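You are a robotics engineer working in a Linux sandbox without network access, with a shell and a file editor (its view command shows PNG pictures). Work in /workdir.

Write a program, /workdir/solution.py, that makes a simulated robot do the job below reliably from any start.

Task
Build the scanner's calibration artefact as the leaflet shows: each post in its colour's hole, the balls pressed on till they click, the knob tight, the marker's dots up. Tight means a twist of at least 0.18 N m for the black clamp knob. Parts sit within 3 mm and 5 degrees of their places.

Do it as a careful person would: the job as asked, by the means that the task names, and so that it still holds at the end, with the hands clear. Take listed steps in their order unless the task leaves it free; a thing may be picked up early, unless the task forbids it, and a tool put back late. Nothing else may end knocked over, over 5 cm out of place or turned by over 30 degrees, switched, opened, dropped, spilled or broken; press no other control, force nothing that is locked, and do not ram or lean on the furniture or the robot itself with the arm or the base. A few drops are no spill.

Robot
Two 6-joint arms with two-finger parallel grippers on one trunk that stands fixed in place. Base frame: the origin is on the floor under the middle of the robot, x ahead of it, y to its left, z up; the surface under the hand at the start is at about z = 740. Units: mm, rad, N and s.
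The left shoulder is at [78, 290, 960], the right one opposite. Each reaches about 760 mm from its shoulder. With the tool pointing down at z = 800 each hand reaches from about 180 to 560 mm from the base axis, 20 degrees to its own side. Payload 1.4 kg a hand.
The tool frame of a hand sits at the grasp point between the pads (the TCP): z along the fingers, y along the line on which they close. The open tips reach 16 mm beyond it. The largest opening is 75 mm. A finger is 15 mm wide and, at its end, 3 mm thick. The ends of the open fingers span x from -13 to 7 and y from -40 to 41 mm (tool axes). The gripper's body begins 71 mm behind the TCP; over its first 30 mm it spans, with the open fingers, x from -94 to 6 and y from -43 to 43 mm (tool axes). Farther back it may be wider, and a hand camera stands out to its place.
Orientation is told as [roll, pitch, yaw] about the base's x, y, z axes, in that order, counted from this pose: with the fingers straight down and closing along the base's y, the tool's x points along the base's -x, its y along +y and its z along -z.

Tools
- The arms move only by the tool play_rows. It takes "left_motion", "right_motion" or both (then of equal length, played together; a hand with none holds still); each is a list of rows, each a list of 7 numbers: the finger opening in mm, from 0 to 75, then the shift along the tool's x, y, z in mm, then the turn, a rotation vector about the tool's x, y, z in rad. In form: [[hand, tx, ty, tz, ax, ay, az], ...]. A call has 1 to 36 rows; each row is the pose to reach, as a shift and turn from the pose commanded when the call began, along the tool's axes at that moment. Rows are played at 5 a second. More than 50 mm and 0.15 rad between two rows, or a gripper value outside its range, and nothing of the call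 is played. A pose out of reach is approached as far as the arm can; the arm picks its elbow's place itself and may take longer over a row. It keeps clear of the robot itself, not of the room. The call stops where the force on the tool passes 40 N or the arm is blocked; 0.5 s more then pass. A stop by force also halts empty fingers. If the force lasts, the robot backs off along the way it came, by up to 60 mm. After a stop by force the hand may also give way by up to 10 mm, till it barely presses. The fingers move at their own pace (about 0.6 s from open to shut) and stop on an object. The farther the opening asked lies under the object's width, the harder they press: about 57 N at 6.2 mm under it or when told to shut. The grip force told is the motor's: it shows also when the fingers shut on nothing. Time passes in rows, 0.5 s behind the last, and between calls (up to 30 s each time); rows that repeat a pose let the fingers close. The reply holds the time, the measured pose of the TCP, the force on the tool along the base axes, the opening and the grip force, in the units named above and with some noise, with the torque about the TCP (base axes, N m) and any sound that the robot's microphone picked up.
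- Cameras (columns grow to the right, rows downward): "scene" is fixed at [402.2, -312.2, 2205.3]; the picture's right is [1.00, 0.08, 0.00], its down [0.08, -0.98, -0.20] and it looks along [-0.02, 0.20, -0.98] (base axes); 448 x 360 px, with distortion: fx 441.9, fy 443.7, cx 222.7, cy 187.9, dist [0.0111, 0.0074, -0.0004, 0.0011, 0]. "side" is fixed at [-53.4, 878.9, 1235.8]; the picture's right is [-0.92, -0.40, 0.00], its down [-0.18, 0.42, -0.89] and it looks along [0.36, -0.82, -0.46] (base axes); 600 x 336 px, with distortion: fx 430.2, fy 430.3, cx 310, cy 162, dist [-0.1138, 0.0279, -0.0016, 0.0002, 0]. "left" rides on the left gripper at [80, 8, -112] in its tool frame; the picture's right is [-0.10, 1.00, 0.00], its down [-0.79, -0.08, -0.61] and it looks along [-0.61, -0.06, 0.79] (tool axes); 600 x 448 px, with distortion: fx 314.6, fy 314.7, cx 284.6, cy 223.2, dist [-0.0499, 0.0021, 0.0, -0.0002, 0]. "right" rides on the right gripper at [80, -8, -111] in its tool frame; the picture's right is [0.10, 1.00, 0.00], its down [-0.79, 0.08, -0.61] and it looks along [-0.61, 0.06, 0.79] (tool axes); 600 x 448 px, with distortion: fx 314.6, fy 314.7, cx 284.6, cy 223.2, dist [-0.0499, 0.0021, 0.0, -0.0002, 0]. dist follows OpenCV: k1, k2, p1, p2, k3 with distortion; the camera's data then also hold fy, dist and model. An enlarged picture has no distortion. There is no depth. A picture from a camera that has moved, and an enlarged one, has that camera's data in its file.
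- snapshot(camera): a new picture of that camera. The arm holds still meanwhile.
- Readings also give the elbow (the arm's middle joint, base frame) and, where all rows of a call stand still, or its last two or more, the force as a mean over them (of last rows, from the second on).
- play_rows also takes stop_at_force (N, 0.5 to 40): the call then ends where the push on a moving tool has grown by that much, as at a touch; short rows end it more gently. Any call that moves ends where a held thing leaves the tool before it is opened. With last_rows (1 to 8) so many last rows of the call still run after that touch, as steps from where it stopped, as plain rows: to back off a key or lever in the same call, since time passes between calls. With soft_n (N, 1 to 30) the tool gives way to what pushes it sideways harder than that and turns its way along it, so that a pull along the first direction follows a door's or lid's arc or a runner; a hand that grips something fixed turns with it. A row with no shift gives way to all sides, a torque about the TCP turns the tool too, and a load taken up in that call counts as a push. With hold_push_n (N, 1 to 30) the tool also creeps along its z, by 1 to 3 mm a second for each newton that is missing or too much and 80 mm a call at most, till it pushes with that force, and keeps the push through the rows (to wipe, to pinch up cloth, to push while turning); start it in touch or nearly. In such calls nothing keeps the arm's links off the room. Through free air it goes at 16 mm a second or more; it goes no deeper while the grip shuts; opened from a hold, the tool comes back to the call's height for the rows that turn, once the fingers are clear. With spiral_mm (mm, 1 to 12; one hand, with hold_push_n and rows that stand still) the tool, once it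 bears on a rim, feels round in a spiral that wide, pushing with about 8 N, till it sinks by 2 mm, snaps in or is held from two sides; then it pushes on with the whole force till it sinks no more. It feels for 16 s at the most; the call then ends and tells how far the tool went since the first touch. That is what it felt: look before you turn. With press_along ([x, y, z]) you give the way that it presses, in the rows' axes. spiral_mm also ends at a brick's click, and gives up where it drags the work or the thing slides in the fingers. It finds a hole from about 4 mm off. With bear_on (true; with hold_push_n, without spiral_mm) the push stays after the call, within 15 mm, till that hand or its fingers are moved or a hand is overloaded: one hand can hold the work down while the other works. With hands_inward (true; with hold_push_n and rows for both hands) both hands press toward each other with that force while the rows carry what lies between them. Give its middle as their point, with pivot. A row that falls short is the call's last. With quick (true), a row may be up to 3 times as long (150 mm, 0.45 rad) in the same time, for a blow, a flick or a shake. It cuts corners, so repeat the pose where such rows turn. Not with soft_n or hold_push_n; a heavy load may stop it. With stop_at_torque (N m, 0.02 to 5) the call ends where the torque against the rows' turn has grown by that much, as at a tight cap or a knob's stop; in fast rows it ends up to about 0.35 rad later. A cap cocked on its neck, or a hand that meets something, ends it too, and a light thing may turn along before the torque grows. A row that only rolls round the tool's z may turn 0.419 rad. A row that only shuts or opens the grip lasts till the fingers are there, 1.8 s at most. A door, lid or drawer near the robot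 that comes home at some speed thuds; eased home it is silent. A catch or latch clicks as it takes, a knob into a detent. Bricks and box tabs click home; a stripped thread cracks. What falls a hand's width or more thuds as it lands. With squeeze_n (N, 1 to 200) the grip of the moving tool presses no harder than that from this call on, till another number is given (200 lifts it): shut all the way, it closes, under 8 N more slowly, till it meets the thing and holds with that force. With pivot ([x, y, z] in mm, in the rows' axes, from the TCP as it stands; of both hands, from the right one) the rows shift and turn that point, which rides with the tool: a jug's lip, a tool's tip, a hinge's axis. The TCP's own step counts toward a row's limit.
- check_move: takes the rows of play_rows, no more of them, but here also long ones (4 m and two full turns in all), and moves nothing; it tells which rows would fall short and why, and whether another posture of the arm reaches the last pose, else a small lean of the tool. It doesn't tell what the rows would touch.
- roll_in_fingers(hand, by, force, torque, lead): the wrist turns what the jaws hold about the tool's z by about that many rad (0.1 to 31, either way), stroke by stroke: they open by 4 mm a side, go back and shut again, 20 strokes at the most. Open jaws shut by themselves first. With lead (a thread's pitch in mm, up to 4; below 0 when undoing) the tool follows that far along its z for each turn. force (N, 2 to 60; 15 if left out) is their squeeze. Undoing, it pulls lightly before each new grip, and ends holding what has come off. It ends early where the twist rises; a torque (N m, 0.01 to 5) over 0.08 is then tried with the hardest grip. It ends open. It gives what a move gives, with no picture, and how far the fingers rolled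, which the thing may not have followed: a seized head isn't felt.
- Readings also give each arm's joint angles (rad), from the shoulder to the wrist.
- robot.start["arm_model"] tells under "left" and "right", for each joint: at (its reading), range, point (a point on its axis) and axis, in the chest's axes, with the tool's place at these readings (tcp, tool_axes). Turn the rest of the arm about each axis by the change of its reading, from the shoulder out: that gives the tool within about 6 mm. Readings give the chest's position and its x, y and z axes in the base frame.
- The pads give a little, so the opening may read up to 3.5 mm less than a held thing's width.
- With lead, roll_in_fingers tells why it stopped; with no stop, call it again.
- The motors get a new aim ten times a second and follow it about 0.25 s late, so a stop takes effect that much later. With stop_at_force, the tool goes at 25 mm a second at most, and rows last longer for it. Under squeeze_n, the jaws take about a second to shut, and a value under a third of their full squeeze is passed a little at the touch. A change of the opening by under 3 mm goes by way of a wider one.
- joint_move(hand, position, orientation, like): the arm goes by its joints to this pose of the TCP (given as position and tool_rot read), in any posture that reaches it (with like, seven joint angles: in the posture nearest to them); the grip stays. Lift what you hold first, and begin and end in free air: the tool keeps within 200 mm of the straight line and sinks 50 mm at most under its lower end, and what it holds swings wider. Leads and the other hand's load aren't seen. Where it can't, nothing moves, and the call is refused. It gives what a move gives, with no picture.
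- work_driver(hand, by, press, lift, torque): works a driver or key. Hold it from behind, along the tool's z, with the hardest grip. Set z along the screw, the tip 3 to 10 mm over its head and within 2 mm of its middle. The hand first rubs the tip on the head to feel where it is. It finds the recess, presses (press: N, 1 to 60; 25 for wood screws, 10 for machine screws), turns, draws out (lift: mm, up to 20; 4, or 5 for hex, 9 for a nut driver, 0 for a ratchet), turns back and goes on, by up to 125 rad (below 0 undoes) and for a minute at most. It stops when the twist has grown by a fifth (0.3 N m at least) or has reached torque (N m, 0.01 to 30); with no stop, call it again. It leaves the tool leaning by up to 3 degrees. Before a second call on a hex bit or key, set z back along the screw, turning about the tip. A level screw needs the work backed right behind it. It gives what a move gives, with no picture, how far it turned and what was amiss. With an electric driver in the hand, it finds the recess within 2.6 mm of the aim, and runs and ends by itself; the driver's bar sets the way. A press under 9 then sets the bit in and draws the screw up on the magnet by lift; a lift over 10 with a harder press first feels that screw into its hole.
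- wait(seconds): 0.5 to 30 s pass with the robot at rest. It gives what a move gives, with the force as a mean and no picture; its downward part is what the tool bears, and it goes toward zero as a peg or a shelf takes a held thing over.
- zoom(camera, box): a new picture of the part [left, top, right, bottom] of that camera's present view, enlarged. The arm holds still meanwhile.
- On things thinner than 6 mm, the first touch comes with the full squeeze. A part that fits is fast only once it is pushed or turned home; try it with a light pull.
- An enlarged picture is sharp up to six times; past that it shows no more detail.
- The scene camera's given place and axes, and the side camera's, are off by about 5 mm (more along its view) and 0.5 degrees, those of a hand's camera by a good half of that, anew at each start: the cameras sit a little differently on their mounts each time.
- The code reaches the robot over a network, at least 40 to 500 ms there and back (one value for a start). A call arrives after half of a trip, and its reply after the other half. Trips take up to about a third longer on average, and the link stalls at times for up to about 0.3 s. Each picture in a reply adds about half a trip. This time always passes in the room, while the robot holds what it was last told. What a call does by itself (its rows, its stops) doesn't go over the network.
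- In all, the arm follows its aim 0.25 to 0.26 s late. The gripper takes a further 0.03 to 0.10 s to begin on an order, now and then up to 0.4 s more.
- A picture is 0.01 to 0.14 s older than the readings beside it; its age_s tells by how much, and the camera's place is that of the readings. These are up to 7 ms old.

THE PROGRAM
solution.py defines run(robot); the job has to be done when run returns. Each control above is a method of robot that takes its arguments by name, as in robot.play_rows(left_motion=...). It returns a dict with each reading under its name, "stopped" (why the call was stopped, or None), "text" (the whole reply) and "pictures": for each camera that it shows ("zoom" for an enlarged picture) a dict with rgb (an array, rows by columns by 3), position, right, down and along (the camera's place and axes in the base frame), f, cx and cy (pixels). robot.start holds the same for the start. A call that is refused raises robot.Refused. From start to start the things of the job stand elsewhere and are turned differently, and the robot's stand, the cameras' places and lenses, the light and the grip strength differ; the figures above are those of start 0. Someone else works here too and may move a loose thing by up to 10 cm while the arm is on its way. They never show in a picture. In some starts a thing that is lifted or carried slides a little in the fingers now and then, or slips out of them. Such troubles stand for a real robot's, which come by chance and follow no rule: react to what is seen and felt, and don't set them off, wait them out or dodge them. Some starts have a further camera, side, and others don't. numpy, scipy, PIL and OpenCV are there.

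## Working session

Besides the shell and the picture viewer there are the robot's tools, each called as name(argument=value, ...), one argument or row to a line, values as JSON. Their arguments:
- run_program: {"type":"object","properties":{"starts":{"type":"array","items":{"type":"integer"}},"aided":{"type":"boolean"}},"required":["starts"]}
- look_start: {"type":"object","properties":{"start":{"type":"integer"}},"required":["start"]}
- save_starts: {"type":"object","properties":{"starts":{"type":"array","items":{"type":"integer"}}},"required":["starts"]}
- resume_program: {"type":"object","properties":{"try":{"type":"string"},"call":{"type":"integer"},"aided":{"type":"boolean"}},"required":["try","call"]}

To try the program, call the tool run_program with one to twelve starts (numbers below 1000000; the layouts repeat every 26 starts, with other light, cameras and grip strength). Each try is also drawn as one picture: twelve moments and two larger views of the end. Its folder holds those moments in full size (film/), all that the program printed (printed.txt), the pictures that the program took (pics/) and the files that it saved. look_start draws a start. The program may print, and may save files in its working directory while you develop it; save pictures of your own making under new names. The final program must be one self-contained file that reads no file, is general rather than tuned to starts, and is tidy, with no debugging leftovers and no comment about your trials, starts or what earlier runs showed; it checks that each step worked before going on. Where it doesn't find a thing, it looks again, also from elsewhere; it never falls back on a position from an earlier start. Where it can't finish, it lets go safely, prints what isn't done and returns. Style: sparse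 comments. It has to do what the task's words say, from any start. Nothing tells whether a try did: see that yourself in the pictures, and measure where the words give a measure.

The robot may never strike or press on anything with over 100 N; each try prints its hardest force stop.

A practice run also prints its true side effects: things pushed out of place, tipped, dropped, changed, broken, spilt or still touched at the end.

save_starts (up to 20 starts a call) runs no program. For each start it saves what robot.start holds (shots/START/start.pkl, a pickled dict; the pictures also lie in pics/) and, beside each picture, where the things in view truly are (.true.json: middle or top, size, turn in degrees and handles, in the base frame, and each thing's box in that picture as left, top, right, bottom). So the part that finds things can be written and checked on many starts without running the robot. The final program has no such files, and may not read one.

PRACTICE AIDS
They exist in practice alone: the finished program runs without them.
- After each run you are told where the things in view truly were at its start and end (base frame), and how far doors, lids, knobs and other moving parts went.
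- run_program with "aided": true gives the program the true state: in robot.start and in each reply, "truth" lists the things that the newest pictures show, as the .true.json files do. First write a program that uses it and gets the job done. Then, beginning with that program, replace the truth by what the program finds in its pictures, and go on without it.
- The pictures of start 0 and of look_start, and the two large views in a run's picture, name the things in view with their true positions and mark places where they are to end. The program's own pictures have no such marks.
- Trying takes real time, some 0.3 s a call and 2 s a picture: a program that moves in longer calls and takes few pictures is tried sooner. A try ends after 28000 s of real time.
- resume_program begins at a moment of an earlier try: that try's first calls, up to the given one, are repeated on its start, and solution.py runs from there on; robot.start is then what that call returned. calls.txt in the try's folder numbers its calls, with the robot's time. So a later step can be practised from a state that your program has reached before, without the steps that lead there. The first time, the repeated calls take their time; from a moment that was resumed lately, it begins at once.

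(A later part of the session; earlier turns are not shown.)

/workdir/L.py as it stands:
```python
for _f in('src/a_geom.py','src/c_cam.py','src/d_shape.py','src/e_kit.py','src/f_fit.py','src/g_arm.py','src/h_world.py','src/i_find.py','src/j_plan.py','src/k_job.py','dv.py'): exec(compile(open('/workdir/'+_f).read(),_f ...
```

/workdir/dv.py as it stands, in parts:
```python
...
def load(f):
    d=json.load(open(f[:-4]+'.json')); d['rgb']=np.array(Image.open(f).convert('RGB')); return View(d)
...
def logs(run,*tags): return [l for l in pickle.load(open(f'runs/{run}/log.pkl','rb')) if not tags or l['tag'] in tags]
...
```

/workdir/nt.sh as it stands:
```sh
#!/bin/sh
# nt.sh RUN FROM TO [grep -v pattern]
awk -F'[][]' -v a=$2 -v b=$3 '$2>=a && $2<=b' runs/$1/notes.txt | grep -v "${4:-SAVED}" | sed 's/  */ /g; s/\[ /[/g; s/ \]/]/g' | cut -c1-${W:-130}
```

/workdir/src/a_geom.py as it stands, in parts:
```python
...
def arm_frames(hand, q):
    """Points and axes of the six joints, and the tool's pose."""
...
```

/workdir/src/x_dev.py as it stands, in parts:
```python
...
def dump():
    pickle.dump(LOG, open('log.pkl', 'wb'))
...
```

```bash
cd /workdir && echo 26; W=170 ./nt.sh 028_start26 41 70 "SAVED\|CREPT"; echo 27; W=170 ./nt.sh 028_start27 150 186 "SAVED\|CREPT"; echo 29;  W=170 ./nt.sh 028_start29 825 845 "SAVED\|CREPT"; echo 35; W=170 ./nt.sh 028_start35 41 62 "SAVED\|CREPT"
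```

```text
26
[44] sight grey block 0.56 [-4.35 4.42 -3.12] [-1.83 -2.83 -0.36]
[46] reply play_rows left hand out of reach, approached as far as the arm can: row 9 (row 9: the arm would meet the robot's body; short by 15.0 mm and 0.0 rad)
[46] SHORT [1.06 -4.68 139.79 44.87 89.2 1.46] -13.11
[48] TROUBLE Trouble('the arm fell short') [([233.0, 290.0, 754.0], -177.0, 0)]
[51] plan grey block 1.00 13.53 left True (array([235., 283., 751.]), 3)
[53] sight grey block 0.47 [1.36 -0.99 1.74] [0.71 -4.36 0.01]
[55] reply play_rows left hand out of reach, approached as far as the arm can: row 8 (row 8: the arm would meet the robot's body; short by 5.0 mm and 0.0 rad)
[55] SHORT [1.74 -6.7 141.78 40.9 89.84 1.73] -10.47
[57] TROUBLE Trouble('the arm fell short') [([233.0, 290.0, 754.0], -177.0, 0)]
[60] plan grey block 1.00 9.21 left True (array([236., 282., 752.]), -16)
[62] sight grey block 0.57 [-2.95 0.18 -0.51] [2.48 8.26 0.28]
[62] plan grey block 1.00 10.91 left True (array([234., 282., 752.]), -13)
[64] sight grey block 0.55 [0.12 0.75 -0.35] [0.42 -0.01 0.04]
[68] sight grey block 0.52 [-0.06 0.4 0.54] [0.8 -0.18 0.27]
[68] around [3.62 -0.27 1.68 0.7 1.2 0.06] 264
[70] shut 53.80 [1.2 -0.78 -0.62 0.68 0.51 0.15]
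27
[152] sight orange block 0.81 [-1.24 0.59 -1.84] [-0.03 0.01 -0.07]
[153] base 0.66 [1.02 0.71 0.18 -0.09 0.08 0.03]
[153] PLACED 0.81 [-0.25 0.19 0.27 -0.16 -0.29 0.08]
[153] STEP 2 green block 9.30 min
[153] plan green block 1.00 3.17 left True (array([545., -6., 746.]), 30)
[155] sight green block 0.75 [1.33 1.02 -0.71] [-0.23 0.33 -0.28]
[160] sight green block 0.74 [-0.85 -1.1 1.51] [-0.11 -0.18 -0.06]
[160] around [-0.28 0.94 0.51 -0.07 0.2 -0.1] 279
[162] shut 51.50 [-11.43 -4. -1.44 0.85 -2.07 -0.64]
[162] TROUBLE Trouble('the fingers missed the green block') [([543.0, -9.0, 746.0], 172.0, 0)]
[165] plan green block 1.00 3.55 right True (array([546., -6., 747.]), 30)
[168] SYNC MOVED [-0.22 0.09 -0.78 0.51 0.23 0.47]
[169] ADRIFT [0.83 -0.19 -0.38 0.29 0.92 -0.26]
[172] sight green block 0.74 [-0.23 0.55 0.19] [0.12 -0.33 -0.05]
[176] sight green block 0.74 [-1.81 2.77 0.39] [0.21 -0.19 0.31]
[176] around [-0.81 -1.82 -1.48 0.14 0.41 0.26] 282
[178] shut 32.90 [-0.18 -1.9 -1.37 -0.03 0.31 0.3]
[180] held 0.74 [-0.59 -0.12 0.41 0.25 -0.51 0.39]
[181] reply play_rows stopped in row 11 (right hand): the held thing left the tool; the commanded pose is now the measured one
[181] TROUBLE Trouble('stopped in row 11 (right hand): the held thing left the tool; the commanded pose is now the measured one') [([505.0, -33.0, 746.0], -178.0, 0)]
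[184] TROUBLE Lost('the green block has slipped out') [([505.0, -33.0, 746.0], -178.0, 0)]
29
[826] sight red post 0.71 [-7.26 9.41 -8.39] [0.74 -0.18 -0.02]
[826] plan red post 1.00 2.92 left True (array([187., 205., 759.]), 0)
[828] sight red post 0.09 [11.6 -3.26 1.28] [-0.01 -0.02 -0.02]
[830] sight red post 0.56 [0.42 -1.15 0.98] [0.03 -0.02 -0.02]
[833] reply play_rows left hand out of reach, approached as far as the arm can: row 7 (row 7: the arm would meet the robot's body; short by 5.0 mm and 0.0 rad)
[833] SHORT [29.12 7.23 151.54 23.89 91.01 27.51] 4.81
[835] TROUBLE Trouble('the arm fell short') [([186.0, 206.0, 766.0], 76.0, 0), ([425.0, 34.0, 775.0], 49.0, 0)]
[838] plan red post 1.00 4.01 left True (array([187., 204., 760.]), -6)
[840] sight red post 0.16 [1.53 -1.25 0.5] [-0.04 0.01 0.]
[842] sight red post 0.74 [1.19 -5.13 0.6] [-0.71 -0.16 -0.29]
35
[42] sight grey block 0.64 [-0.1 1.89 4.67] [0.61 1.94 0.29]
[46] sight grey block 0.58 [-2.51 2.16 0.36] [-0.29 0.11 1.42]
[46] around [0.43 -1.36 -2.93 1.15 -0.38 0.84] 266
[49] shut 72.00 [-9.66 -3.44 -1.84 1.38 -2.64 0.32]
[49] TROUBLE Trouble('the fingers missed the grey block') [([350.0, 238.0, 754.0], 79.0, 0)]
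[52] plan grey block 1.00 16.11 right True (array([336., 237., 759.]), 41)
[54] sight grey block 0.59 [-3.08 1.62 -0.86] [0.14 -0.05 0.18]
[55] ADRIFT [0.36 1.04 1.64 -1.62 -0.87 0.7]
[60] sight grey block 0.59 [6.45 -3.5 0.78] [-0.11 0.07 -0.53]
[60] around [0.41 7.26 0.09 -0.15 0.29 -0.29] 278
```

```bash
cd /workdir && echo 35; W=170 ./nt.sh 028_start35 195 250 "SAVED\|CREPT";  W=170 ./nt.sh 028_start35 623 720 "SAVED\|CREPT"; echo 40; W=170 ./nt.sh 028_start40 598 700 "SAVED\|CREPT\|aim\|base\|held"
```

```text
35
[196] held 0.52 [0.45 0.06 -0.11 0.02 0.03 -0.01]
[197] base 0.54 [-1.65 1.5 2.8 -0.03 0.46 0.04]
[197] IN PLACE? [0.92 -0.29 1.14 -2.81 -0.09 -0.12] True
[201] sight grey block 0.70 [-1.1 0.42 -3.08] [0.3 2.93 0.16]
[202] base 0.74 [-1.95 0.04 0.7 -0.02 0.28 0.09]
[202] PLACED 0.70 [0.35 0.05 -0.4 0.1 -0.13 -0.03]
[202] STEP 1 orange block 10.90 min
[202] plan orange block 1.00 19.21 left False (array([459., 541., 746.]), 6)
[203] ADRIFT [0.09 0.03 0.7 0.73 0.96 1.58]
[205] ADRIFT [-0.99 0.75 0.37 0.48 -0.29 -0.19]
[207] SYNC MOVED [-0.28 0.3 0.63 0.27 -0.3 -0.51]
[209] ADRIFT [0.48 2.27 -2.64 0.19 -0.71 -0.61]
[211] sight orange block 0.78 [-1.51 3.95 3.] [-0.31 1.24 0.15]
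[215] sight orange block 0.75 [0.09 1.43 0.85] [-0.15 -0.14 -0.13]
[215] around [-0.71 -0.07 0.35 -0.26 0.15 -0.02] 279
[217] shut 43.60 [-1.07 0.36 -0.73 -0.32 -0.05 -0.03]
[219] held 0.74 [0.64 -0.1 0.42 0.06 0.02 -0.04]
[221] held 0.73 [0.04 0.02 0.07 0.01 -0.02 -0.]
[224] put down [365. 90. 740.] 1.00 [0. 0. 0.] 4.59
[227] plan orange block 1.00 14.30 right True (array([364., 91., 746.]), -24)
[234] sight orange block 0.07 [-10.06 -4.63 0.76] [-0.19 -0.27 6.99]
[236] sight orange block 0.15 [-23.25 13.37 3.85] [1.74 -8.01 -0.56]
[238] sight orange block 0.12 [-15.71 9.58 4.17] [0.95 -1.75 2.86]
[238] TROUBLE Lost('the orange block is not where it was') [([366.0, 153.0, 746.0], -26.0, 0)]
[623] FAILED 2 StepCap()
[626] ADRIFT [0.66 -1.32 0.58 -1.65 0.89 0.93]
[629] held 0.70 [-0.1 0.02 -0.02 -0.03 -0.01 -0.11]
[631] put down [365. -90. 740.] 1.00 False 4.19
[636] STEP 4 marker 27.40 min
[636] plan marker 1.00 6.94 right True (array([532., -432., 751.]), 24)
[640] sight marker 0.58 [2.93 -6.75 -0.62] [0.17 2.61 0.2]
[640] dots 30.480545 142.68373 True
[644] sight marker 0.55 [0.95 1.35 0.65] [0.23 -0.84 0.36]
[644] around [0.36 -2.02 0.55 0.65 0.28 -0.01] 478
[646] shut 43.30 [0.05 -0.9 -0.81 0.65 0.29 -0.08]
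[648] held 0.56 [0.49 0.04 -0.47 0.34 -0.46 0.21]
[651] held 0.53 [0.26 6.16 6.15 27.46 0.4 -0.51]
[652] base 0.63 [1.32 2.98 0.47 0.43 -0.08 -0.]
[652] aim [11.82 -0.29 -26.68] [6.42 -10.23 38.23 -50.47 21.03 -4.52]
[652] TROUBLE Trouble('the marker is far from its place') [([496.0, 3.0, 794.0], 83.0, 1)]
[655] ADRIFT [-0.31 -1.9 0.95 -0.85 -1.82 0.79]
[657] held 0.71 [0.06 -6.44 -0.15 0.1 -0.1 0.03]
[662] put down [327.22 -37.22 762.] 0.00 False 6.67
[665] plan marker 1.00 20.72 right True (array([338., -42., 762.]), -36)
[667] sight marker 0.60 [-15.1 12.56 -18.5] [1.6 -10.04 4.18]
[667] plan marker 1.00 23.40 right True (array([324., -29., 745.]), -23)
[669] sight marker 0.47 [-1.25 -1.86 -1.71] [-6.47 5.66 -0.87]
[669] dots 101.76467 101.36947 False
[669] plan marker 1.00 21.88 right True (array([322., -30., 743.]), -30)
[671] sight marker 0.47 [-0.03 -0.65 0.32] [-0.89 0.92 -0.34]
[671] dots 97.367584 97.80168 False
[672] ADRIFT [-0.34 1.54 -0.84 0.63 -1.31 -0.81]
[677] sight marker 0.17 [0.65 -1.06 0.55] [0.01 -0.16 0.74]
[677] around [3.66 -0.66 -3.36 -0.2 0.37 0.1] 373
[683] shut 44.00 [3.14 0.45 -3.93 -0.13 0.75 0.43]
[685] held 0.56 [-0.3 2.33 -4.8 6.65 1.83 -0.32]
[686] ADRIFT [0.4 -0.17 0.71 -1.51 1.45 -0.95]
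[689] held 0.48 [0.19 3.3 -4.45 11.93 -0.51 0.18]
[690] base 0.56 [0.03 3.69 0.7 0.54 0.15 -0.13]
[690] aim [11.53 1.22 -17.46] [2.55 8.21 5.59 -28.32 9.28 -9.28]
[690] TROUBLE Trouble('the marker is far from its place') [([484.0, 3.0, 811.0], 81.0, 88)]
[693] ADRIFT [-0.51 1.73 -1.48 1.44 -0.86 -0.87]
[696] held 0.58 [-0.11 -2.28 5.18 -12.48 0.09 -0.28]
[700] put down [282.22 -67.78 762.] 0.00 False -11.95
[703] plan marker 1.00 17.02 left True (array([297., -52., 762.]), 54)
[706] SYNC MOVED [-0.28 0.45 0.81 0.34 -0.31 -0.62]
[707] ADRIFT [0.85 0.12 -0.4 0.04 0.8 1.08]
[710] sight marker 0.27 [8.55 5.19 -8.21] [-6.11 0.3 5.61]
[712] sight marker 0.21 [16.34 11.68 0.2] [-0.33 -0.72 1.08]
[714] sight marker 0.23 [8.49 15.34 -1.98] [-1.5 1.91 0.42]
[714] TROUBLE Lost('the marker is not where it was') [([319.0, -38.0, 751.0], 135.0, 0)]
40
[599] sight red post 0.75 [1.22 -2.47 -5.02] [-0.88 -0.14 0.12]
[600] ADRIFT [0.14 2.49 -2.29 -0.37 -0.87 0.11]
[605] sight red post 0.64 [0.15 3.21 0.9] [-0.4 -0.79 0.26]
[605] around [-8.56 -3.04 -2.34 0.29 0.16 0.28] 189
[610] shut 34.20 [9.51 -0.26 -1.45 0.01 2.28 -0.07]
[610] TROUBLE Trouble('the fingers missed the red post') [([649.0, 6.0, 766.0], -24.0, 0), ([419.0, 380.0, 748.0], -1.0, 90)]
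[613] plan red post 1.00 7.74 right True (array([649., -2., 762.]), 42)
[618] ADRIFT [-0.05 1.66 -0.88 -1.52 0.31 -0.72]
[620] sight red post 0.74 [4.27 3. 2.25] [2.12 0.56 1.1]
[621] ADRIFT [-0.5 2.07 -2.34 -0.13 -0.78 -0.65]
[628] sight red post 0.62 [-2.1 2.44 1.51] [0.47 -0.68 -0.18]
[628] around [-3.49 -2.6 -1.88 0.07 0.6 -0.04] 186
[632] shut 34.20 [12.3 -1.17 0.8 -0.08 2.21 0.07]
[632] TROUBLE Trouble('the fingers missed the red post') [([649.0, 6.0, 766.0], -24.0, 0), ([419.0, 380.0, 748.0], -1.0, 90)]
[635] plan red post 1.00 7.00 left True (array([651., 2., 766.]), 43)
[638] SYNC MOVED [-0.12 -0.19 0.64 0.07 0.01 0.05]
[641] sight red post 0.73 [-1.62 -9.17 -4.12] [-1.97 0.54 -1.63]
[641] plan red post 1.00 8.66 right True (array([650., -6., 762.]), 42)
[647] sight red post 0.72 [4.02 5.6 2.01] [1.16 -0.11 0.7]
[651] sight red post 0.56 [-0.57 -1.77 2.12] [0.39 -0.51 -0.02]
[651] around [-0.72 1.38 0.22 0.14 0.54 -0.14] 188
[652] shut 14.70 [-0.99 1.86 -0.15 0.12 0.51 -0.07]
[670] pecked [-0.67 -0.08 -5.27]
[672] sink 0.20 0
[673] pressed 6 -2.24
[674] reply play_rows stopped in row 5 (right hand): the arm was blocked; the commanded pose is now the measured one
[674] pressed 14 -0.57
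[677] IN PLACE? [1.5 0.71 -0.07 0.18 0. 0.] True
[682] sight red post 0.55 [-0.15 -0.21 -1.35] [0.46 -0.74 -0.06]
[683] PLACED 0.55 [1.39 0.79 -0.78 0.19 -0.97 0.]
[683] STEP 6 red post 30.20 min
[683] plan red post 1.00 12.58 left False (array([417., 367., 748.]), -30)
[689] sight red post 0.67 [6.93 -1.8 -2.87] [1.76 -0.03 0.27]
[693] sight red post 0.63 [-1.18 -0.14 4.15] [-0.45 0.01 -0.15]
[693] around [-1.35 -1.08 1.86 0.23 -0.88 -0.05] 160
[695] shut 0.10 [3.61 -3.36 -5.83 0.96 -0.05 -0.01]
[695] TROUBLE Trouble('the fingers missed the red post') [([513.0, -10.0, 775.0], 0.0, 0), ([425.0, 376.0, 748.0], -4.0, 90)]
[698] plan red post 1.00 16.10 left False (array([422., 366., 750.]), -29)
[700] sight red post 0.65 [4.63 -3.45 -3.66] [0.27 0.06 -2.7]
```

```bash
cd /workdir && cat tr.py; python3 tr.py 028 | head -70; head -5 runs/028_start27/calls.txt; cat qq.py
```

```text
exec(open('/workdir/L.py').read())
np.set_printoptions(precision=2,suppress=True,linewidth=200)
R=pickle.load(open(f'/tmp/rel{sys.argv[1]}.pkl','rb'))
for d in sorted(glob.glob(f'runs/{sys.argv[1]}_*')):
    run=d.split('/')[1]; T=logs(run,'trim'); X=[r for r in R if r['run']==run]
    def free(l):
        a=[r for r in X if r['call']<l['call']]; b=[r for r in X if r['call']>=l['call']]
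        return a and b and l['call']-a[-1]['call']<14 and a[-1]['tip'][2]-a[-1]['entry']>6.5 and (b[0]['tip'][2]-b[0]['entry']>5 or b[0]['what']=='pecked')
    T=[l for l in T if free(l)]
    for h in HANDS:
        o=''
        for j in (2,3,4):
            for w in (-1,1):
                n=np.degrees([l['lag'][j]-l['err'][j] for l in T if l['way'][j]==w and l['hand']==h])
                o+=f' | q{j}{w:+d} n{len(n):3d} '+(f'{np.median(n):5.2f} {np.std(n):.2f}' if len(n)>2 else '          ')
        if sum(l['hand']==h for l in T)>30: print(run[-2:],h[0],o)
26 l  | q2-1 n  0            | q2+1 n  8  0.61 0.16 | q3-1 n 15 -1.17 0.27 | q3+1 n 11  1.07 0.21 | q4-1 n 17 -1.22 0.43 | q4+1 n 14  0.89 0.18
26 r  | q2-1 n  1            | q2+1 n  6  0.78 0.31 | q3-1 n 21 -1.21 0.23 | q3+1 n 22  3.38 1.40 | q4-1 n 18 -1.01 0.12 | q4+1 n  9  0.98 0.14
27 l  | q2-1 n  5 -0.50 0.61 | q2+1 n 10  0.40 0.31 | q3-1 n 29 -1.01 0.31 | q3+1 n 20  0.83 0.26 | q4-1 n  9 -0.82 0.14 | q4+1 n 14  0.74 0.13
27 r  | q2-1 n  0            | q2+1 n  6  0.74 0.09 | q3-1 n 22 -1.14 0.23 | q3+1 n 12  0.88 0.17 | q4-1 n 12 -1.06 0.11 | q4+1 n  5  0.98 0.12
28 l  | q2-1 n 13 -1.57 0.45 | q2+1 n  8  0.72 0.23 | q3-1 n 82 -1.25 0.27 | q3+1 n 67  0.89 0.24 | q4-1 n 50 -0.79 0.12 | q4+1 n 31  0.86 0.12
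28 r  | q2-1 n 10 -1.04 0.55 | q2+1 n  7  0.60 0.29 | q3-1 n 27 -1.08 0.27 | q3+1 n 17  0.55 0.23 | q4-1 n 10 -0.74 0.13 | q4+1 n  7  1.02 0.13
29 l  | q2-1 n  3 -0.81 0.24 | q2+1 n  7  0.68 0.40 | q3-1 n 23 -0.91 0.22 | q3+1 n 14  0.69 0.23 | q4-1 n  6 -0.95 0.12 | q4+1 n 12  0.77 0.13
29 r  | q2-1 n  1            | q2+1 n  3  0.42 0.37 | q3-1 n 12 -0.73 0.24 | q3+1 n  5  0.90 0.22 | q4-1 n 15 -0.71 0.24 | q4+1 n  8  0.99 0.14
30 r  | q2-1 n  4 -1.34 0.31 | q2+1 n  8  0.66 0.26 | q3-1 n 21 -0.90 0.23 | q3+1 n 11  0.60 0.23 | q4-1 n 19 -1.50 0.31 | q4+1 n 12  1.04 0.22
31 l  | q2-1 n  1            | q2+1 n  7  0.69 0.28 | q3-1 n 23 -1.11 0.25 | q3+1 n  9  0.80 0.25 | q4-1 n  8 -0.99 0.12 | q4+1 n 13  0.95 0.13
31 r  | q2-1 n  0            | q2+1 n  5  1.19 0.33 | q3-1 n 31 -1.31 0.31 | q3+1 n 16  0.66 0.31 | q4-1 n 43 -1.86 0.33 | q4+1 n 13  0.99 0.13
35 l  | q2-1 n  0            | q2+1 n  3  0.78 0.18 | q3-1 n 16 -0.74 0.18 | q3+1 n 12  0.79 0.26 | q4-1 n 10 -0.89 0.23 | q4+1 n  5  0.80 0.10
35 r  | q2-1 n  3 -1.82 0.46 | q2+1 n  4  1.25 0.69 | q3-1 n 32 -1.32 0.37 | q3+1 n  7  0.71 0.19 | q4-1 n 40 -1.58 0.15 | q4+1 n  2           
36 l  | q2-1 n  2            | q2+1 n  8  0.73 0.40 | q3-1 n 43 -1.77 0.48 | q3+1 n  7  1.00 0.31 | q4-1 n 14 -0.70 0.13 | q4+1 n 13  1.04 0.20
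36 r  | q2-1 n  2            | q2+1 n  9  0.69 0.21 | q3-1 n 28 -1.64 0.48 | q3+1 n 11  1.08 0.53 | q4-1 n  9 -0.84 0.08 | q4+1 n 10  1.13 0.29
39 l  | q2-1 n  3 -1.22 0.19 | q2+1 n  7  0.47 0.42 | q3-1 n 41 -1.29 0.36 | q3+1 n 19  1.03 0.26 | q4-1 n 12 -0.91 0.18 | q4+1 n 15  0.73 0.11
40 l  | q2-1 n  4 -1.63 0.21 | q2+1 n  7  0.39 0.31 | q3-1 n 33 -1.01 0.35 | q3+1 n 27  1.00 0.34 | q4-1 n 15 -0.94 0.15 | q4+1 n 16  0.90 0.15
44 l  | q2-1 n  4 -1.18 0.12 | q2+1 n 10  0.57 0.41 | q3-1 n 50 -0.70 0.23 | q3+1 n 29  0.72 0.31 | q4-1 n 27 -1.37 0.32 | q4+1 n 31  1.01 0.15
45 l  | q2-1 n 12 -1.46 0.39 | q2+1 n 17  1.73 0.53 | q3-1 n 74 -1.36 1.14 | q3+1 n174  3.64 1.53 | q4-1 n152 -1.95 0.86 | q4+1 n 32  1.01 0.36
45 r  | q2-1 n  6 -1.50 0.28 | q2+1 n  1            | q3-1 n 38 -1.20 0.36 | q3+1 n 24  0.69 0.21 | q4-1 n 28 -1.18 0.17 | q4+1 n 11  0.77 0.12
1 3.5 s play_rows
2 7.4 s play_rows
3 7.6 s snapshot
4 8.0 s zoom
5 8.3 s zoom
exec(open('L.py').read())
run='026_start'+sys.argv[1] if '_' not in sys.argv[1] else sys.argv[1]; a,b=map(int,sys.argv[2:4])
for l in logs(run,'q'):
    if a<=l['call']<=b:
        q=np.delete(l['q'],2); print(l['call'],l['hand'][0],np.degrees(q).round(1),fk(l['hand'],q)[:3,3].round(1),l['force'],l['width'],*([np.degrees(l['aim']-q).round(1)] if 'aim' in l else []))
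```

```bash
cd /workdir && cat > tr2.py <<'EOF'
exec(open('/workdir/L.py').read())
np.set_printoptions(precision=2,suppress=True,linewidth=200)
R=pickle.load(open(f'/tmp/rel{sys.argv[1]}.pkl','rb'))
rows=[]
for d in sorted(glob.glob(f'runs/{sys.argv[1]}_*')):
    run=d.split('/')[1]; T=logs(run,'trim'); X=[r for r in R if r['run']==run]; Q={l['call']:np.delete(l['q'],2) for l in logs(run,'q')}
    for l in T:
        a=[r for r in X if r['call']<l['call']]; b=[r for r in X if r['call']>=l['call']]
        if not(a and b and l['call']-a[-1]['call']<14 and a[-1]['tip'][2]-a[-1]['entry']>6.5 and (b[0]['tip'][2]-b[0]['entry']>5 or b[0]['what']=='pecked')): continue
        q=Q[l['call']]; P,A,Tt=arm_frames(l['hand'],q); Jz=np.cross(A,Tt[:3,3]-P)[:,2]
        for j in range(6):
            if l['way'][j]: rows.append((run[-2:],l['hand'][0],a[-1]['step'],j,int(l['way'][j]),np.degrees(l['lag'][j]-l['err'][j]),Jz[j],np.degrees(q[j]),np.degrees(l['lag'][j])))
pickle.dump(rows,open('/tmp/tr2.pkl','wb'))
G=collections.defaultdict(list)
for r in rows: G[r[:4]].append(r)
for j in (3,4):
  print('joint',j)
  for k,v in G.items():
    if k[3]!=j: continue
    m=[r[5] for r in v if r[4]<0]; p=[r[5] for r in v if r[4]>0]
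    if len(m)+len(p)>=(14 if j==3 else 11): print(k[:3],'q %.0f Jz %.0f'%(v[0][7],v[0][6]),'- n%d %.2f %.2f'%(len(m),np.median(m),np.std(m)) if m else '','+ n%d %.2f %.2f'%(len(p),np.median(p),np.std(p)) if p else '')
EOF
python3 tr2.py 028
```

```text
joint 3
('26', 'r', 1) q 86 Jz 34 - n2 -1.08 0.16 + n18 3.61 1.10
('27', 'l', 3) q 51 Jz -39 - n6 -0.90 0.37 + n8 1.03 0.31
('27', 'r', 4) q 23 Jz -29 - n12 -1.12 0.22 + n8 0.84 0.13
('28', 'l', 3) q 29 Jz -72 - n36 -1.30 0.20 + n36 0.98 0.22
('28', 'r', 4) q 42 Jz -55 - n23 -1.08 0.27 + n17 0.55 0.23
('28', 'l', 6) q 34 Jz -58 - n15 -1.28 0.27 + n15 0.89 0.22
('31', 'r', 0) q 44 Jz -57 - n14 -1.48 0.28 + n5 0.36 0.13
('35', 'r', 2) q 45 Jz -78 - n31 -1.36 0.35 + n5 0.61 0.21
('36', 'l', 1) q 42 Jz -79 - n30 -1.95 0.30 
('39', 'l', 3) q 42 Jz -67 - n8 -0.87 0.23 + n9 0.88 0.33
('40', 'l', 3) q 15 Jz -146 - n14 -0.96 0.26 + n14 1.10 0.35
('40', 'l', 7) q 20 Jz -123 - n18 -1.31 0.31 + n9 0.63 0.23
('44', 'l', 9) q 45 Jz -30 - n13 -0.65 0.21 + n7 0.75 0.26
('45', 'r', 2) q 51 Jz -49 - n25 -1.30 0.36 + n13 0.70 0.23
('45', 'l', 4) q -12 Jz -154 - n33 -2.10 1.64 + n106 4.31 1.05
('45', 'r', 5) q 34 Jz -61 - n5 -0.60 0.41 + n10 0.69 0.20
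('45', 'l', 6) q 31 Jz -111 - n25 -1.11 0.43 + n61 1.72 0.53
joint 4
('28', 'l', 3) q 89 Jz 3 - n34 -0.79 0.13 + n16 0.83 0.12
('28', 'r', 4) q 104 Jz 16 - n9 -0.74 0.10 + n6 0.96 0.13
('28', 'l', 6) q 96 Jz 13 - n7 -0.81 0.06 + n5 0.76 0.07
('30', 'r', 2) q 71 Jz -95 - n11 -1.63 0.13 + n3 0.63 0.05
('31', 'r', 0) q 78 Jz -75 - n36 -1.87 0.11 
('35', 'r', 2) q 48 Jz -76 - n36 -1.57 0.11 + n2 0.90 0.03
('36', 'l', 1) q 104 Jz 24 - n4 -0.65 0.09 + n8 1.24 0.12
('40', 'l', 3) q 93 Jz 5 - n10 -0.93 0.12 + n9 0.85 0.15
('40', 'l', 7) q 90 Jz 1 - n5 -1.13 0.16 + n6 0.87 0.14
('44', 'l', 0) q 85 Jz -45 - n15 -1.49 0.10 + n1 0.55 0.00
('44', 'l', 9) q 89 Jz 1 - n4 -0.79 0.11 + n10 1.04 0.12
('45', 'r', 2) q 56 Jz -60 - n25 -1.19 0.14 + n6 0.69 0.11
('45', 'l', 4) q 118 Jz 41 - n118 -2.30 0.80 + n5 1.14 0.55
('45', 'l', 6) q 94 Jz 9 - n29 -1.36 0.35 + n19 1.04 0.36
```

```bash
cd /workdir && python3 qq.py 028_start27 155 163; echo; python3 qq.py 028_start35 43 49; echo; python3 qq.py 028_start40 600 611; echo;  python3 qq.py 028_start40 624 632; echo; python3 qq.py 028_start40 690 696; sed -n 155,163p runs/028_start27/calls.txt
```

```text
156 l [ 35.   60.6  56.2  36.9 101.5  22.3] [533.  -10.7 799. ] [-9.6, 5.9, 1.3] 51.5
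157 l [ 34.5  62.   56.1  34.6 102.1  21.8] [541.6  -7.9 789.5] [-4.9, 3.5, -1.2] 51.5
158 l [ 34.6  62.   55.   35.9 102.1  21.8] [541.1  -9.  793.9] [-1.3, 0.3, -0.5] 51.5
159 l [ 34.6  64.5  57.   31.8 102.3  21.8] [540.   -7.6 763.9] [-8.0, 5.5, -0.1] 51.5
161 l [ 34.5  64.7  56.9  30.6 102.3  21.8] [544.6  -9.4 764.4] [-3.7, 2.0, 0.9] 51.5
162 l [ 34.6  64.7  56.9  29.1 102.3  21.8] [548.9 -13.8 766.4] [-4.5, 2.1, 0.5] 51.5
163 l [ 34.6  64.7  56.9  29.1 102.3  21.8] [548.9 -13.8 766.4] [-3.2, 2.8, 0.4] 51.5

43 r [ 58.6  56.7  71.3  12.8  75.8 -18.2] [343.4 217.3 790. ] [6.4, 10.4, -2.1] 72.0
44 r [ 57.9  55.2  72.6  11.3  74.9 -17.4] [348.1 217.4 800.9] [2.7, 4.7, -1.3] 72.0
45 r [ 57.9  57.6  73.4   7.7  74.9 -17.4] [348.8 218.6 779.8] [-2.6, -2.3, 0.0] 72.0
47 r [ 57.9  57.5  73.5   7.1  74.4 -17.4] [348.5 220.5 781.1] [-0.2, 0.8, 0.3] 72.0
48 r [ 57.9  58.3  73.5   5.7  74.4 -17.4] [349.9 222.7 776.2] [-0.7, -1.4, 0.1] 72.0
49 r [ 57.9  58.3  73.5   4.6  74.5 -17.4] [352.1 225.9 778.7] [-1.2, -2.7, -0.1] 72.0

600 l [26.4 64.3 44.3 26.9 88.5 -3.1] [638.1  10.7 851.3] [-12.9, 6.9, 0.4] 34.2
601 l [26.4 64.4 44.1 27.  88.6 -3.1] [638.3  10.8 851. ] [8.2, -4.5, 1.1] 34.2
602 l [26.7 66.7 42.  25.7 87.5 -3.1] [642.6   1.5 843.3] [7.3, -3.7, 1.1] 34.2
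603 l [26.8 66.6 42.8 25.9 87.6 -3.1] [639.    2.2 838.6] [0.2, -0.4, -0.7] 34.2
604 l [26.8 70.  46.7 17.8 87.6 -3.1] [642.    0.7 793.9] [-2.9, 2.1, 1.1] 34.2
606 l [26.4 70.1 49.9 15.1 87.6 -3.1] [639.1   7.3 778.3] [11.2, -5.4, -1.9] 34.2
607 l [26.3 69.7 50.4 14.4 87.6 -3.1] [640.9   7.8 781.1] [0.0, -0.3, -1.7] 34.2
608 l [26.1 69.6 50.4 15.  87.6 -3.1] [640.   10.4 780.2] [6.5, -2.4, -1.5] 34.2
609 l [26.1 69.6 50.8 15.8 87.6 -3.1] [635.7  12.5 775.7] [8.7, -4.2, -1.4] 34.2
610 l [26.1 69.1 50.1 17.5 87.6 -3.1] [635.1  12.8 782.3] [3.9, -2.4, -0.9] 34.2
611 l [26.1 69.2 50.2 17.5 87.6 -3.1] [634.3  13.2 780.3] [0.4, -0.2, -1.0] 34.2

624 r [27.4 71.4 33.5 28.4 87.7  0.2] [649.   12.8 842.4] [-4.4, -2.3, -0.4] 34.2
625 r [27.4 71.3 34.8 27.8 87.7  0.2] [647.2  11.8 836.6] [-9.1, -3.4, -0.8] 34.2
626 r [27.4 71.6 33.4 28.1 87.7  0.2] [650.   13.3 841.5] [7.7, 5.1, -0.9] 34.2
627 r [27.3 74.2 39.3 19.7 87.5  0.2] [649.9  12.5 792.7] [-7.5, -3.8, 1.4] 34.2
629 r [27.4 73.5 43.8 16.2 87.5  0.4] [644.6  11.4 778.7] [-5.1, -2.2, -1.5] 34.2
630 r [27.8 73.5 41.9 17.7 87.5  0.4] [645.2  17.  787.9] [5.7, 3.3, -0.5] 34.2
631 r [27.8 73.4 42.  18.3 87.5  0.4] [643.3  16.  786.9] [2.1, 1.1, -1.8] 34.2
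632 r [27.8 73.3 43.  18.4 87.5  0.4] [639.5  14.  781.3] [-7.2, -3.7, -1.9] 34.2

690 l [-29.8  46.8  88.9  56.4  67.8  55.7] [418.  393.7 802.9] [-6.7, -3.9, 1.2] 34.3
691 l [-30.2  46.7  87.8  56.5  67.   54.7] [423.5 398.  808. ] [0.6, 0.6, -0.5] 34.3
692 l [-30.3  52.3  88.7  51.9  66.8  54.7] [418.3 395.3 767.1] [-2.0, -1.5, 0.5] 34.3
694 l [-30.2  52.3  88.7  51.2  66.8  54.7] [420.6 395.8 766.2] [1.0, -0.2, -0.1] 34.3
695 l [-30.3  51.9  88.6  52.3  65.8  54.7] [420.4 393.7 772. ] [-0.5, -0.1, 1.0] 0.1
696 l [-30.3  51.9  88.6  52.4  65.7  54.7] [420.2 393.4 772.2] [0.6, -0.1, -1.0] 0.1
155 356.4 s zoom
156 358.7 s play_rows
157 360.6 s play_rows
158 363.0 s play_rows
159 365.3 s play_rows
160 365.6 s zoom
161 367.7 s play_rows
162 369.7 s play_rows
163 370.8 s play_rows
```

```bash
cd /workdir && for s in 26 27 29 30 31 36 39 44; do echo "== $s"; grep -h "turning\|stroke" runs/028_start$s/notes.txt | sed 's/stopped in row/r/; s/the commanded pose.*//; s/(.* hand)//; s/the torque against the turn//' | cut -c1-110 | awk 'NR<=2 || /r [0-9]/ || 1' | tail -${N:-9}; done
```

```text
== 26
[498] stroke 215.85 1292.62 [-0.04, -0.06, 0.05] None
[507] stroke 215.58 1508.48 [-0.16, -0.15, 0.03] None
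[516] stroke 215.50 1724.05 [0.05, -0.11, 0.05] None
[525] stroke 214.93 1939.55 [-0.11, -0.12, 0.12] None
[533] stroke 133.96 2154.48 [-0.06, -0.01, -0.08] r 25 : the held thing left the tool; 
[541] stroke 7.42 2288.43 [-0.21, -0.06, -0.68] r 4 : the torque grew by the amount asked; 
[550] stroke 97.38 2317.08 [0.01, 0.06, -0.11] r 19 : the held thing left the tool; 
[560] stroke 75.91 2414.47 [-0.18, -0.01, -0.34] r 15 : the torque grew by the amount asked; 
[568] stroke 5.62 2490.37 [-0.05, 0.02, -0.45] r 4 : the torque grew by the amount asked; 
== 27
[384] stroke 227.70 1650.77 [-0.02, -0.03, 0.04] None
[393] stroke 227.79 1878.48 [-0.11, 0.03, 0.0] None
[402] stroke 223.52 2106.27 [-0.11, -0.09, 0.72] None
[410] stroke 5.42 2329.79 [0.09, 0.04, -0.61] r 4 : the torque grew by the amount asked; 
[418] stroke 118.26 2358.44 [-0.1, 0.04, -0.1] r 22 : the held thing left the tool; 
[426] stroke 26.86 2476.69 [0.04, -0.04, -0.36] r 7 : the torque grew by the amount asked; 
[435] stroke 73.01 2505.34 [-0.03, -0.01, -0.05] r 15 : the held thing left the tool; 
[443] stroke 5.53 2578.35 [0.22, -0.11, -0.54] r 4 : the torque grew by the amount asked; 
[451] stroke 22.60 2607.00 [0.21, -0.17, -0.16] r 6 : the torque grew by the amount asked; 
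== 29
[652] stroke 120.91 3378.94 [0.0, -0.07, -0.08] r 23 : the held thing left the tool; 
[663] stroke 89.45 3499.85 [0.01, -0.04, -0.08] r 18 : the held thing left the tool; 
[676] stroke 169.63 3589.30 [-0.03, -0.03, -0.1] r 31 : the held thing left the tool; 
[683] turning right [138. -78.   6.]
[691] stroke 9.35 0.00 [0.11, -0.27, -0.29] r 4 : the torque grew by the amount asked; 
[704] stroke 118.86 28.65 [-0.05, -0.02, -0.13] r 21 : the held thing left the tool; 
[713] stroke 6.64 147.50 [0.21, -0.2, -0.27] r 4 : the torque grew by the amount asked; 
[725] stroke 121.55 176.15 [-0.01, -0.07, -0.06] r 23 : the held thing left the tool; 
[735] stroke 6.49 297.70 [0.23, -0.27, -0.32] r 4 : the torque grew by the amount asked; 
== 30
[423] stroke 161.82 628.35 [-0.08, 0.18, 0.05] None
[430] stroke 15.96 790.17 [-0.11, 0.45, -0.1] r 5 : the torque grew by the amount asked; 
[443] stroke 11.60 818.82 [0.01, 0.56, -0.09] r 5 : the torque grew by the amount asked; 
[452] stroke 162.16 847.47 [-0.01, 0.1, 0.02] None
[462] stroke 161.50 1009.62 [-0.03, 0.24, 0.11] None
[470] stroke 11.42 1171.13 [-0.03, 0.57, -0.06] r 5 : the torque grew by the amount asked; 
[480] stroke 161.56 1199.77 [-0.13, 0.29, 0.07] None
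[488] stroke 8.85 1361.34 [-0.11, 0.41, -0.1] r 5 : the torque grew by the amount asked; 
[497] stroke 13.56 1389.98 [0.03, 0.54, -0.11] r 5 : the torque grew by the amount asked; 
== 31
[471] stroke 26.27 890.89 [-0.25, 0.42, -0.15] r 7 : the torque grew by the amount asked; 
[481] stroke 215.59 919.54 [-0.11, -0.09, 0.07] None
[496] stroke 215.53 1135.12 [-0.18, 0.25, 0.01] None
[507] stroke 215.43 1350.65 [-0.31, 0.38, 0.01] None
[517] stroke 215.30 1566.08 [-0.14, 0.04, 0.01] None
[528] stroke 10.66 1781.39 [-0.24, 0.37, -0.12] r 4 : the torque grew by the amount asked; 
[540] stroke 215.85 1810.04 [-0.16, 0.12, -0.01] None
[549] stroke 10.50 2025.88 [-0.22, 0.38, -0.11] r 5 : the torque grew by the amount asked; 
[561] stroke 23.34 2054.53 [-0.28, 0.44, -0.14] r 7 : the torque grew by the amount asked; 
== 36
[351] stroke 209.43 1047.31 [-0.03, -0.12, 0.0] None
[362] stroke 209.66 1256.74 [0.09, -0.19, 0.03] None
[373] stroke 209.68 1466.40 [0.05, -0.1, 0.03] None
[384] stroke 209.75 1676.08 [0.06, 0.1, -0.02] None
[394] stroke 209.61 1885.83 [0.17, -0.4, 0.04] None
[404] stroke 206.53 2095.44 [-0.14, 0.21, 0.46] None
[417] stroke 52.85 2301.98 [0.01, 0.03, -0.64] r 12 : the torque grew by the amount asked; 
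[427] stroke 68.80 2354.83 [-0.02, 0.14, -0.14] r 14 : the torque grew by the amount asked; 
[435] stroke 2.94 2423.63 [-0.03, -0.1, -0.44] r 4 : the torque grew by the amount asked; 
== 39
[295] stroke 131.24 262.50 [-0.16, 0.23, 0.06] None
[303] stroke 131.34 393.74 [-0.16, 0.07, 0.11] None
[315] stroke 131.43 525.08 [-0.25, 0.21, 0.06] None
[326] stroke 131.61 656.51 [-0.18, 0.19, 0.01] None
[335] stroke 131.50 788.12 [-0.19, 0.17, 0.08] None
[346] stroke 131.71 919.62 [-0.19, 0.15, 0.08] None
[357] stroke 131.14 1051.33 [-0.21, 0.13, 0.12] None
[368] stroke 10.17 1182.47 [0.22, 0.32, -0.13] r 4 : the torque grew by the amount asked; 
[380] stroke 15.06 1211.11 [0.04, 0.51, -0.13] r 5 : the torque grew by the amount asked; 
== 44
[225] turning left [  60. -162.    0.]
[232] stroke 221.51 0.00 [-0.25, -0.29, 0.08] None
[241] stroke 221.30 221.51 [-0.3, -0.27, 0.02] None
[249] stroke 6.95 442.80 [-0.29, -0.59, -0.13] r 4 : the torque grew by the amount asked; 
[258] stroke 221.32 471.45 [-0.26, -0.26, 0.04] None
[267] stroke 221.30 692.77 [-0.2, -0.24, 0.07] None
[275] stroke 212.50 914.07 [0.05, -0.07, -0.1] r 36 : the torque grew by the amount asked; 
[284] stroke 8.27 1126.58 [-0.32, -0.53, -0.12] r 4 : the torque grew by the amount asked; 
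```

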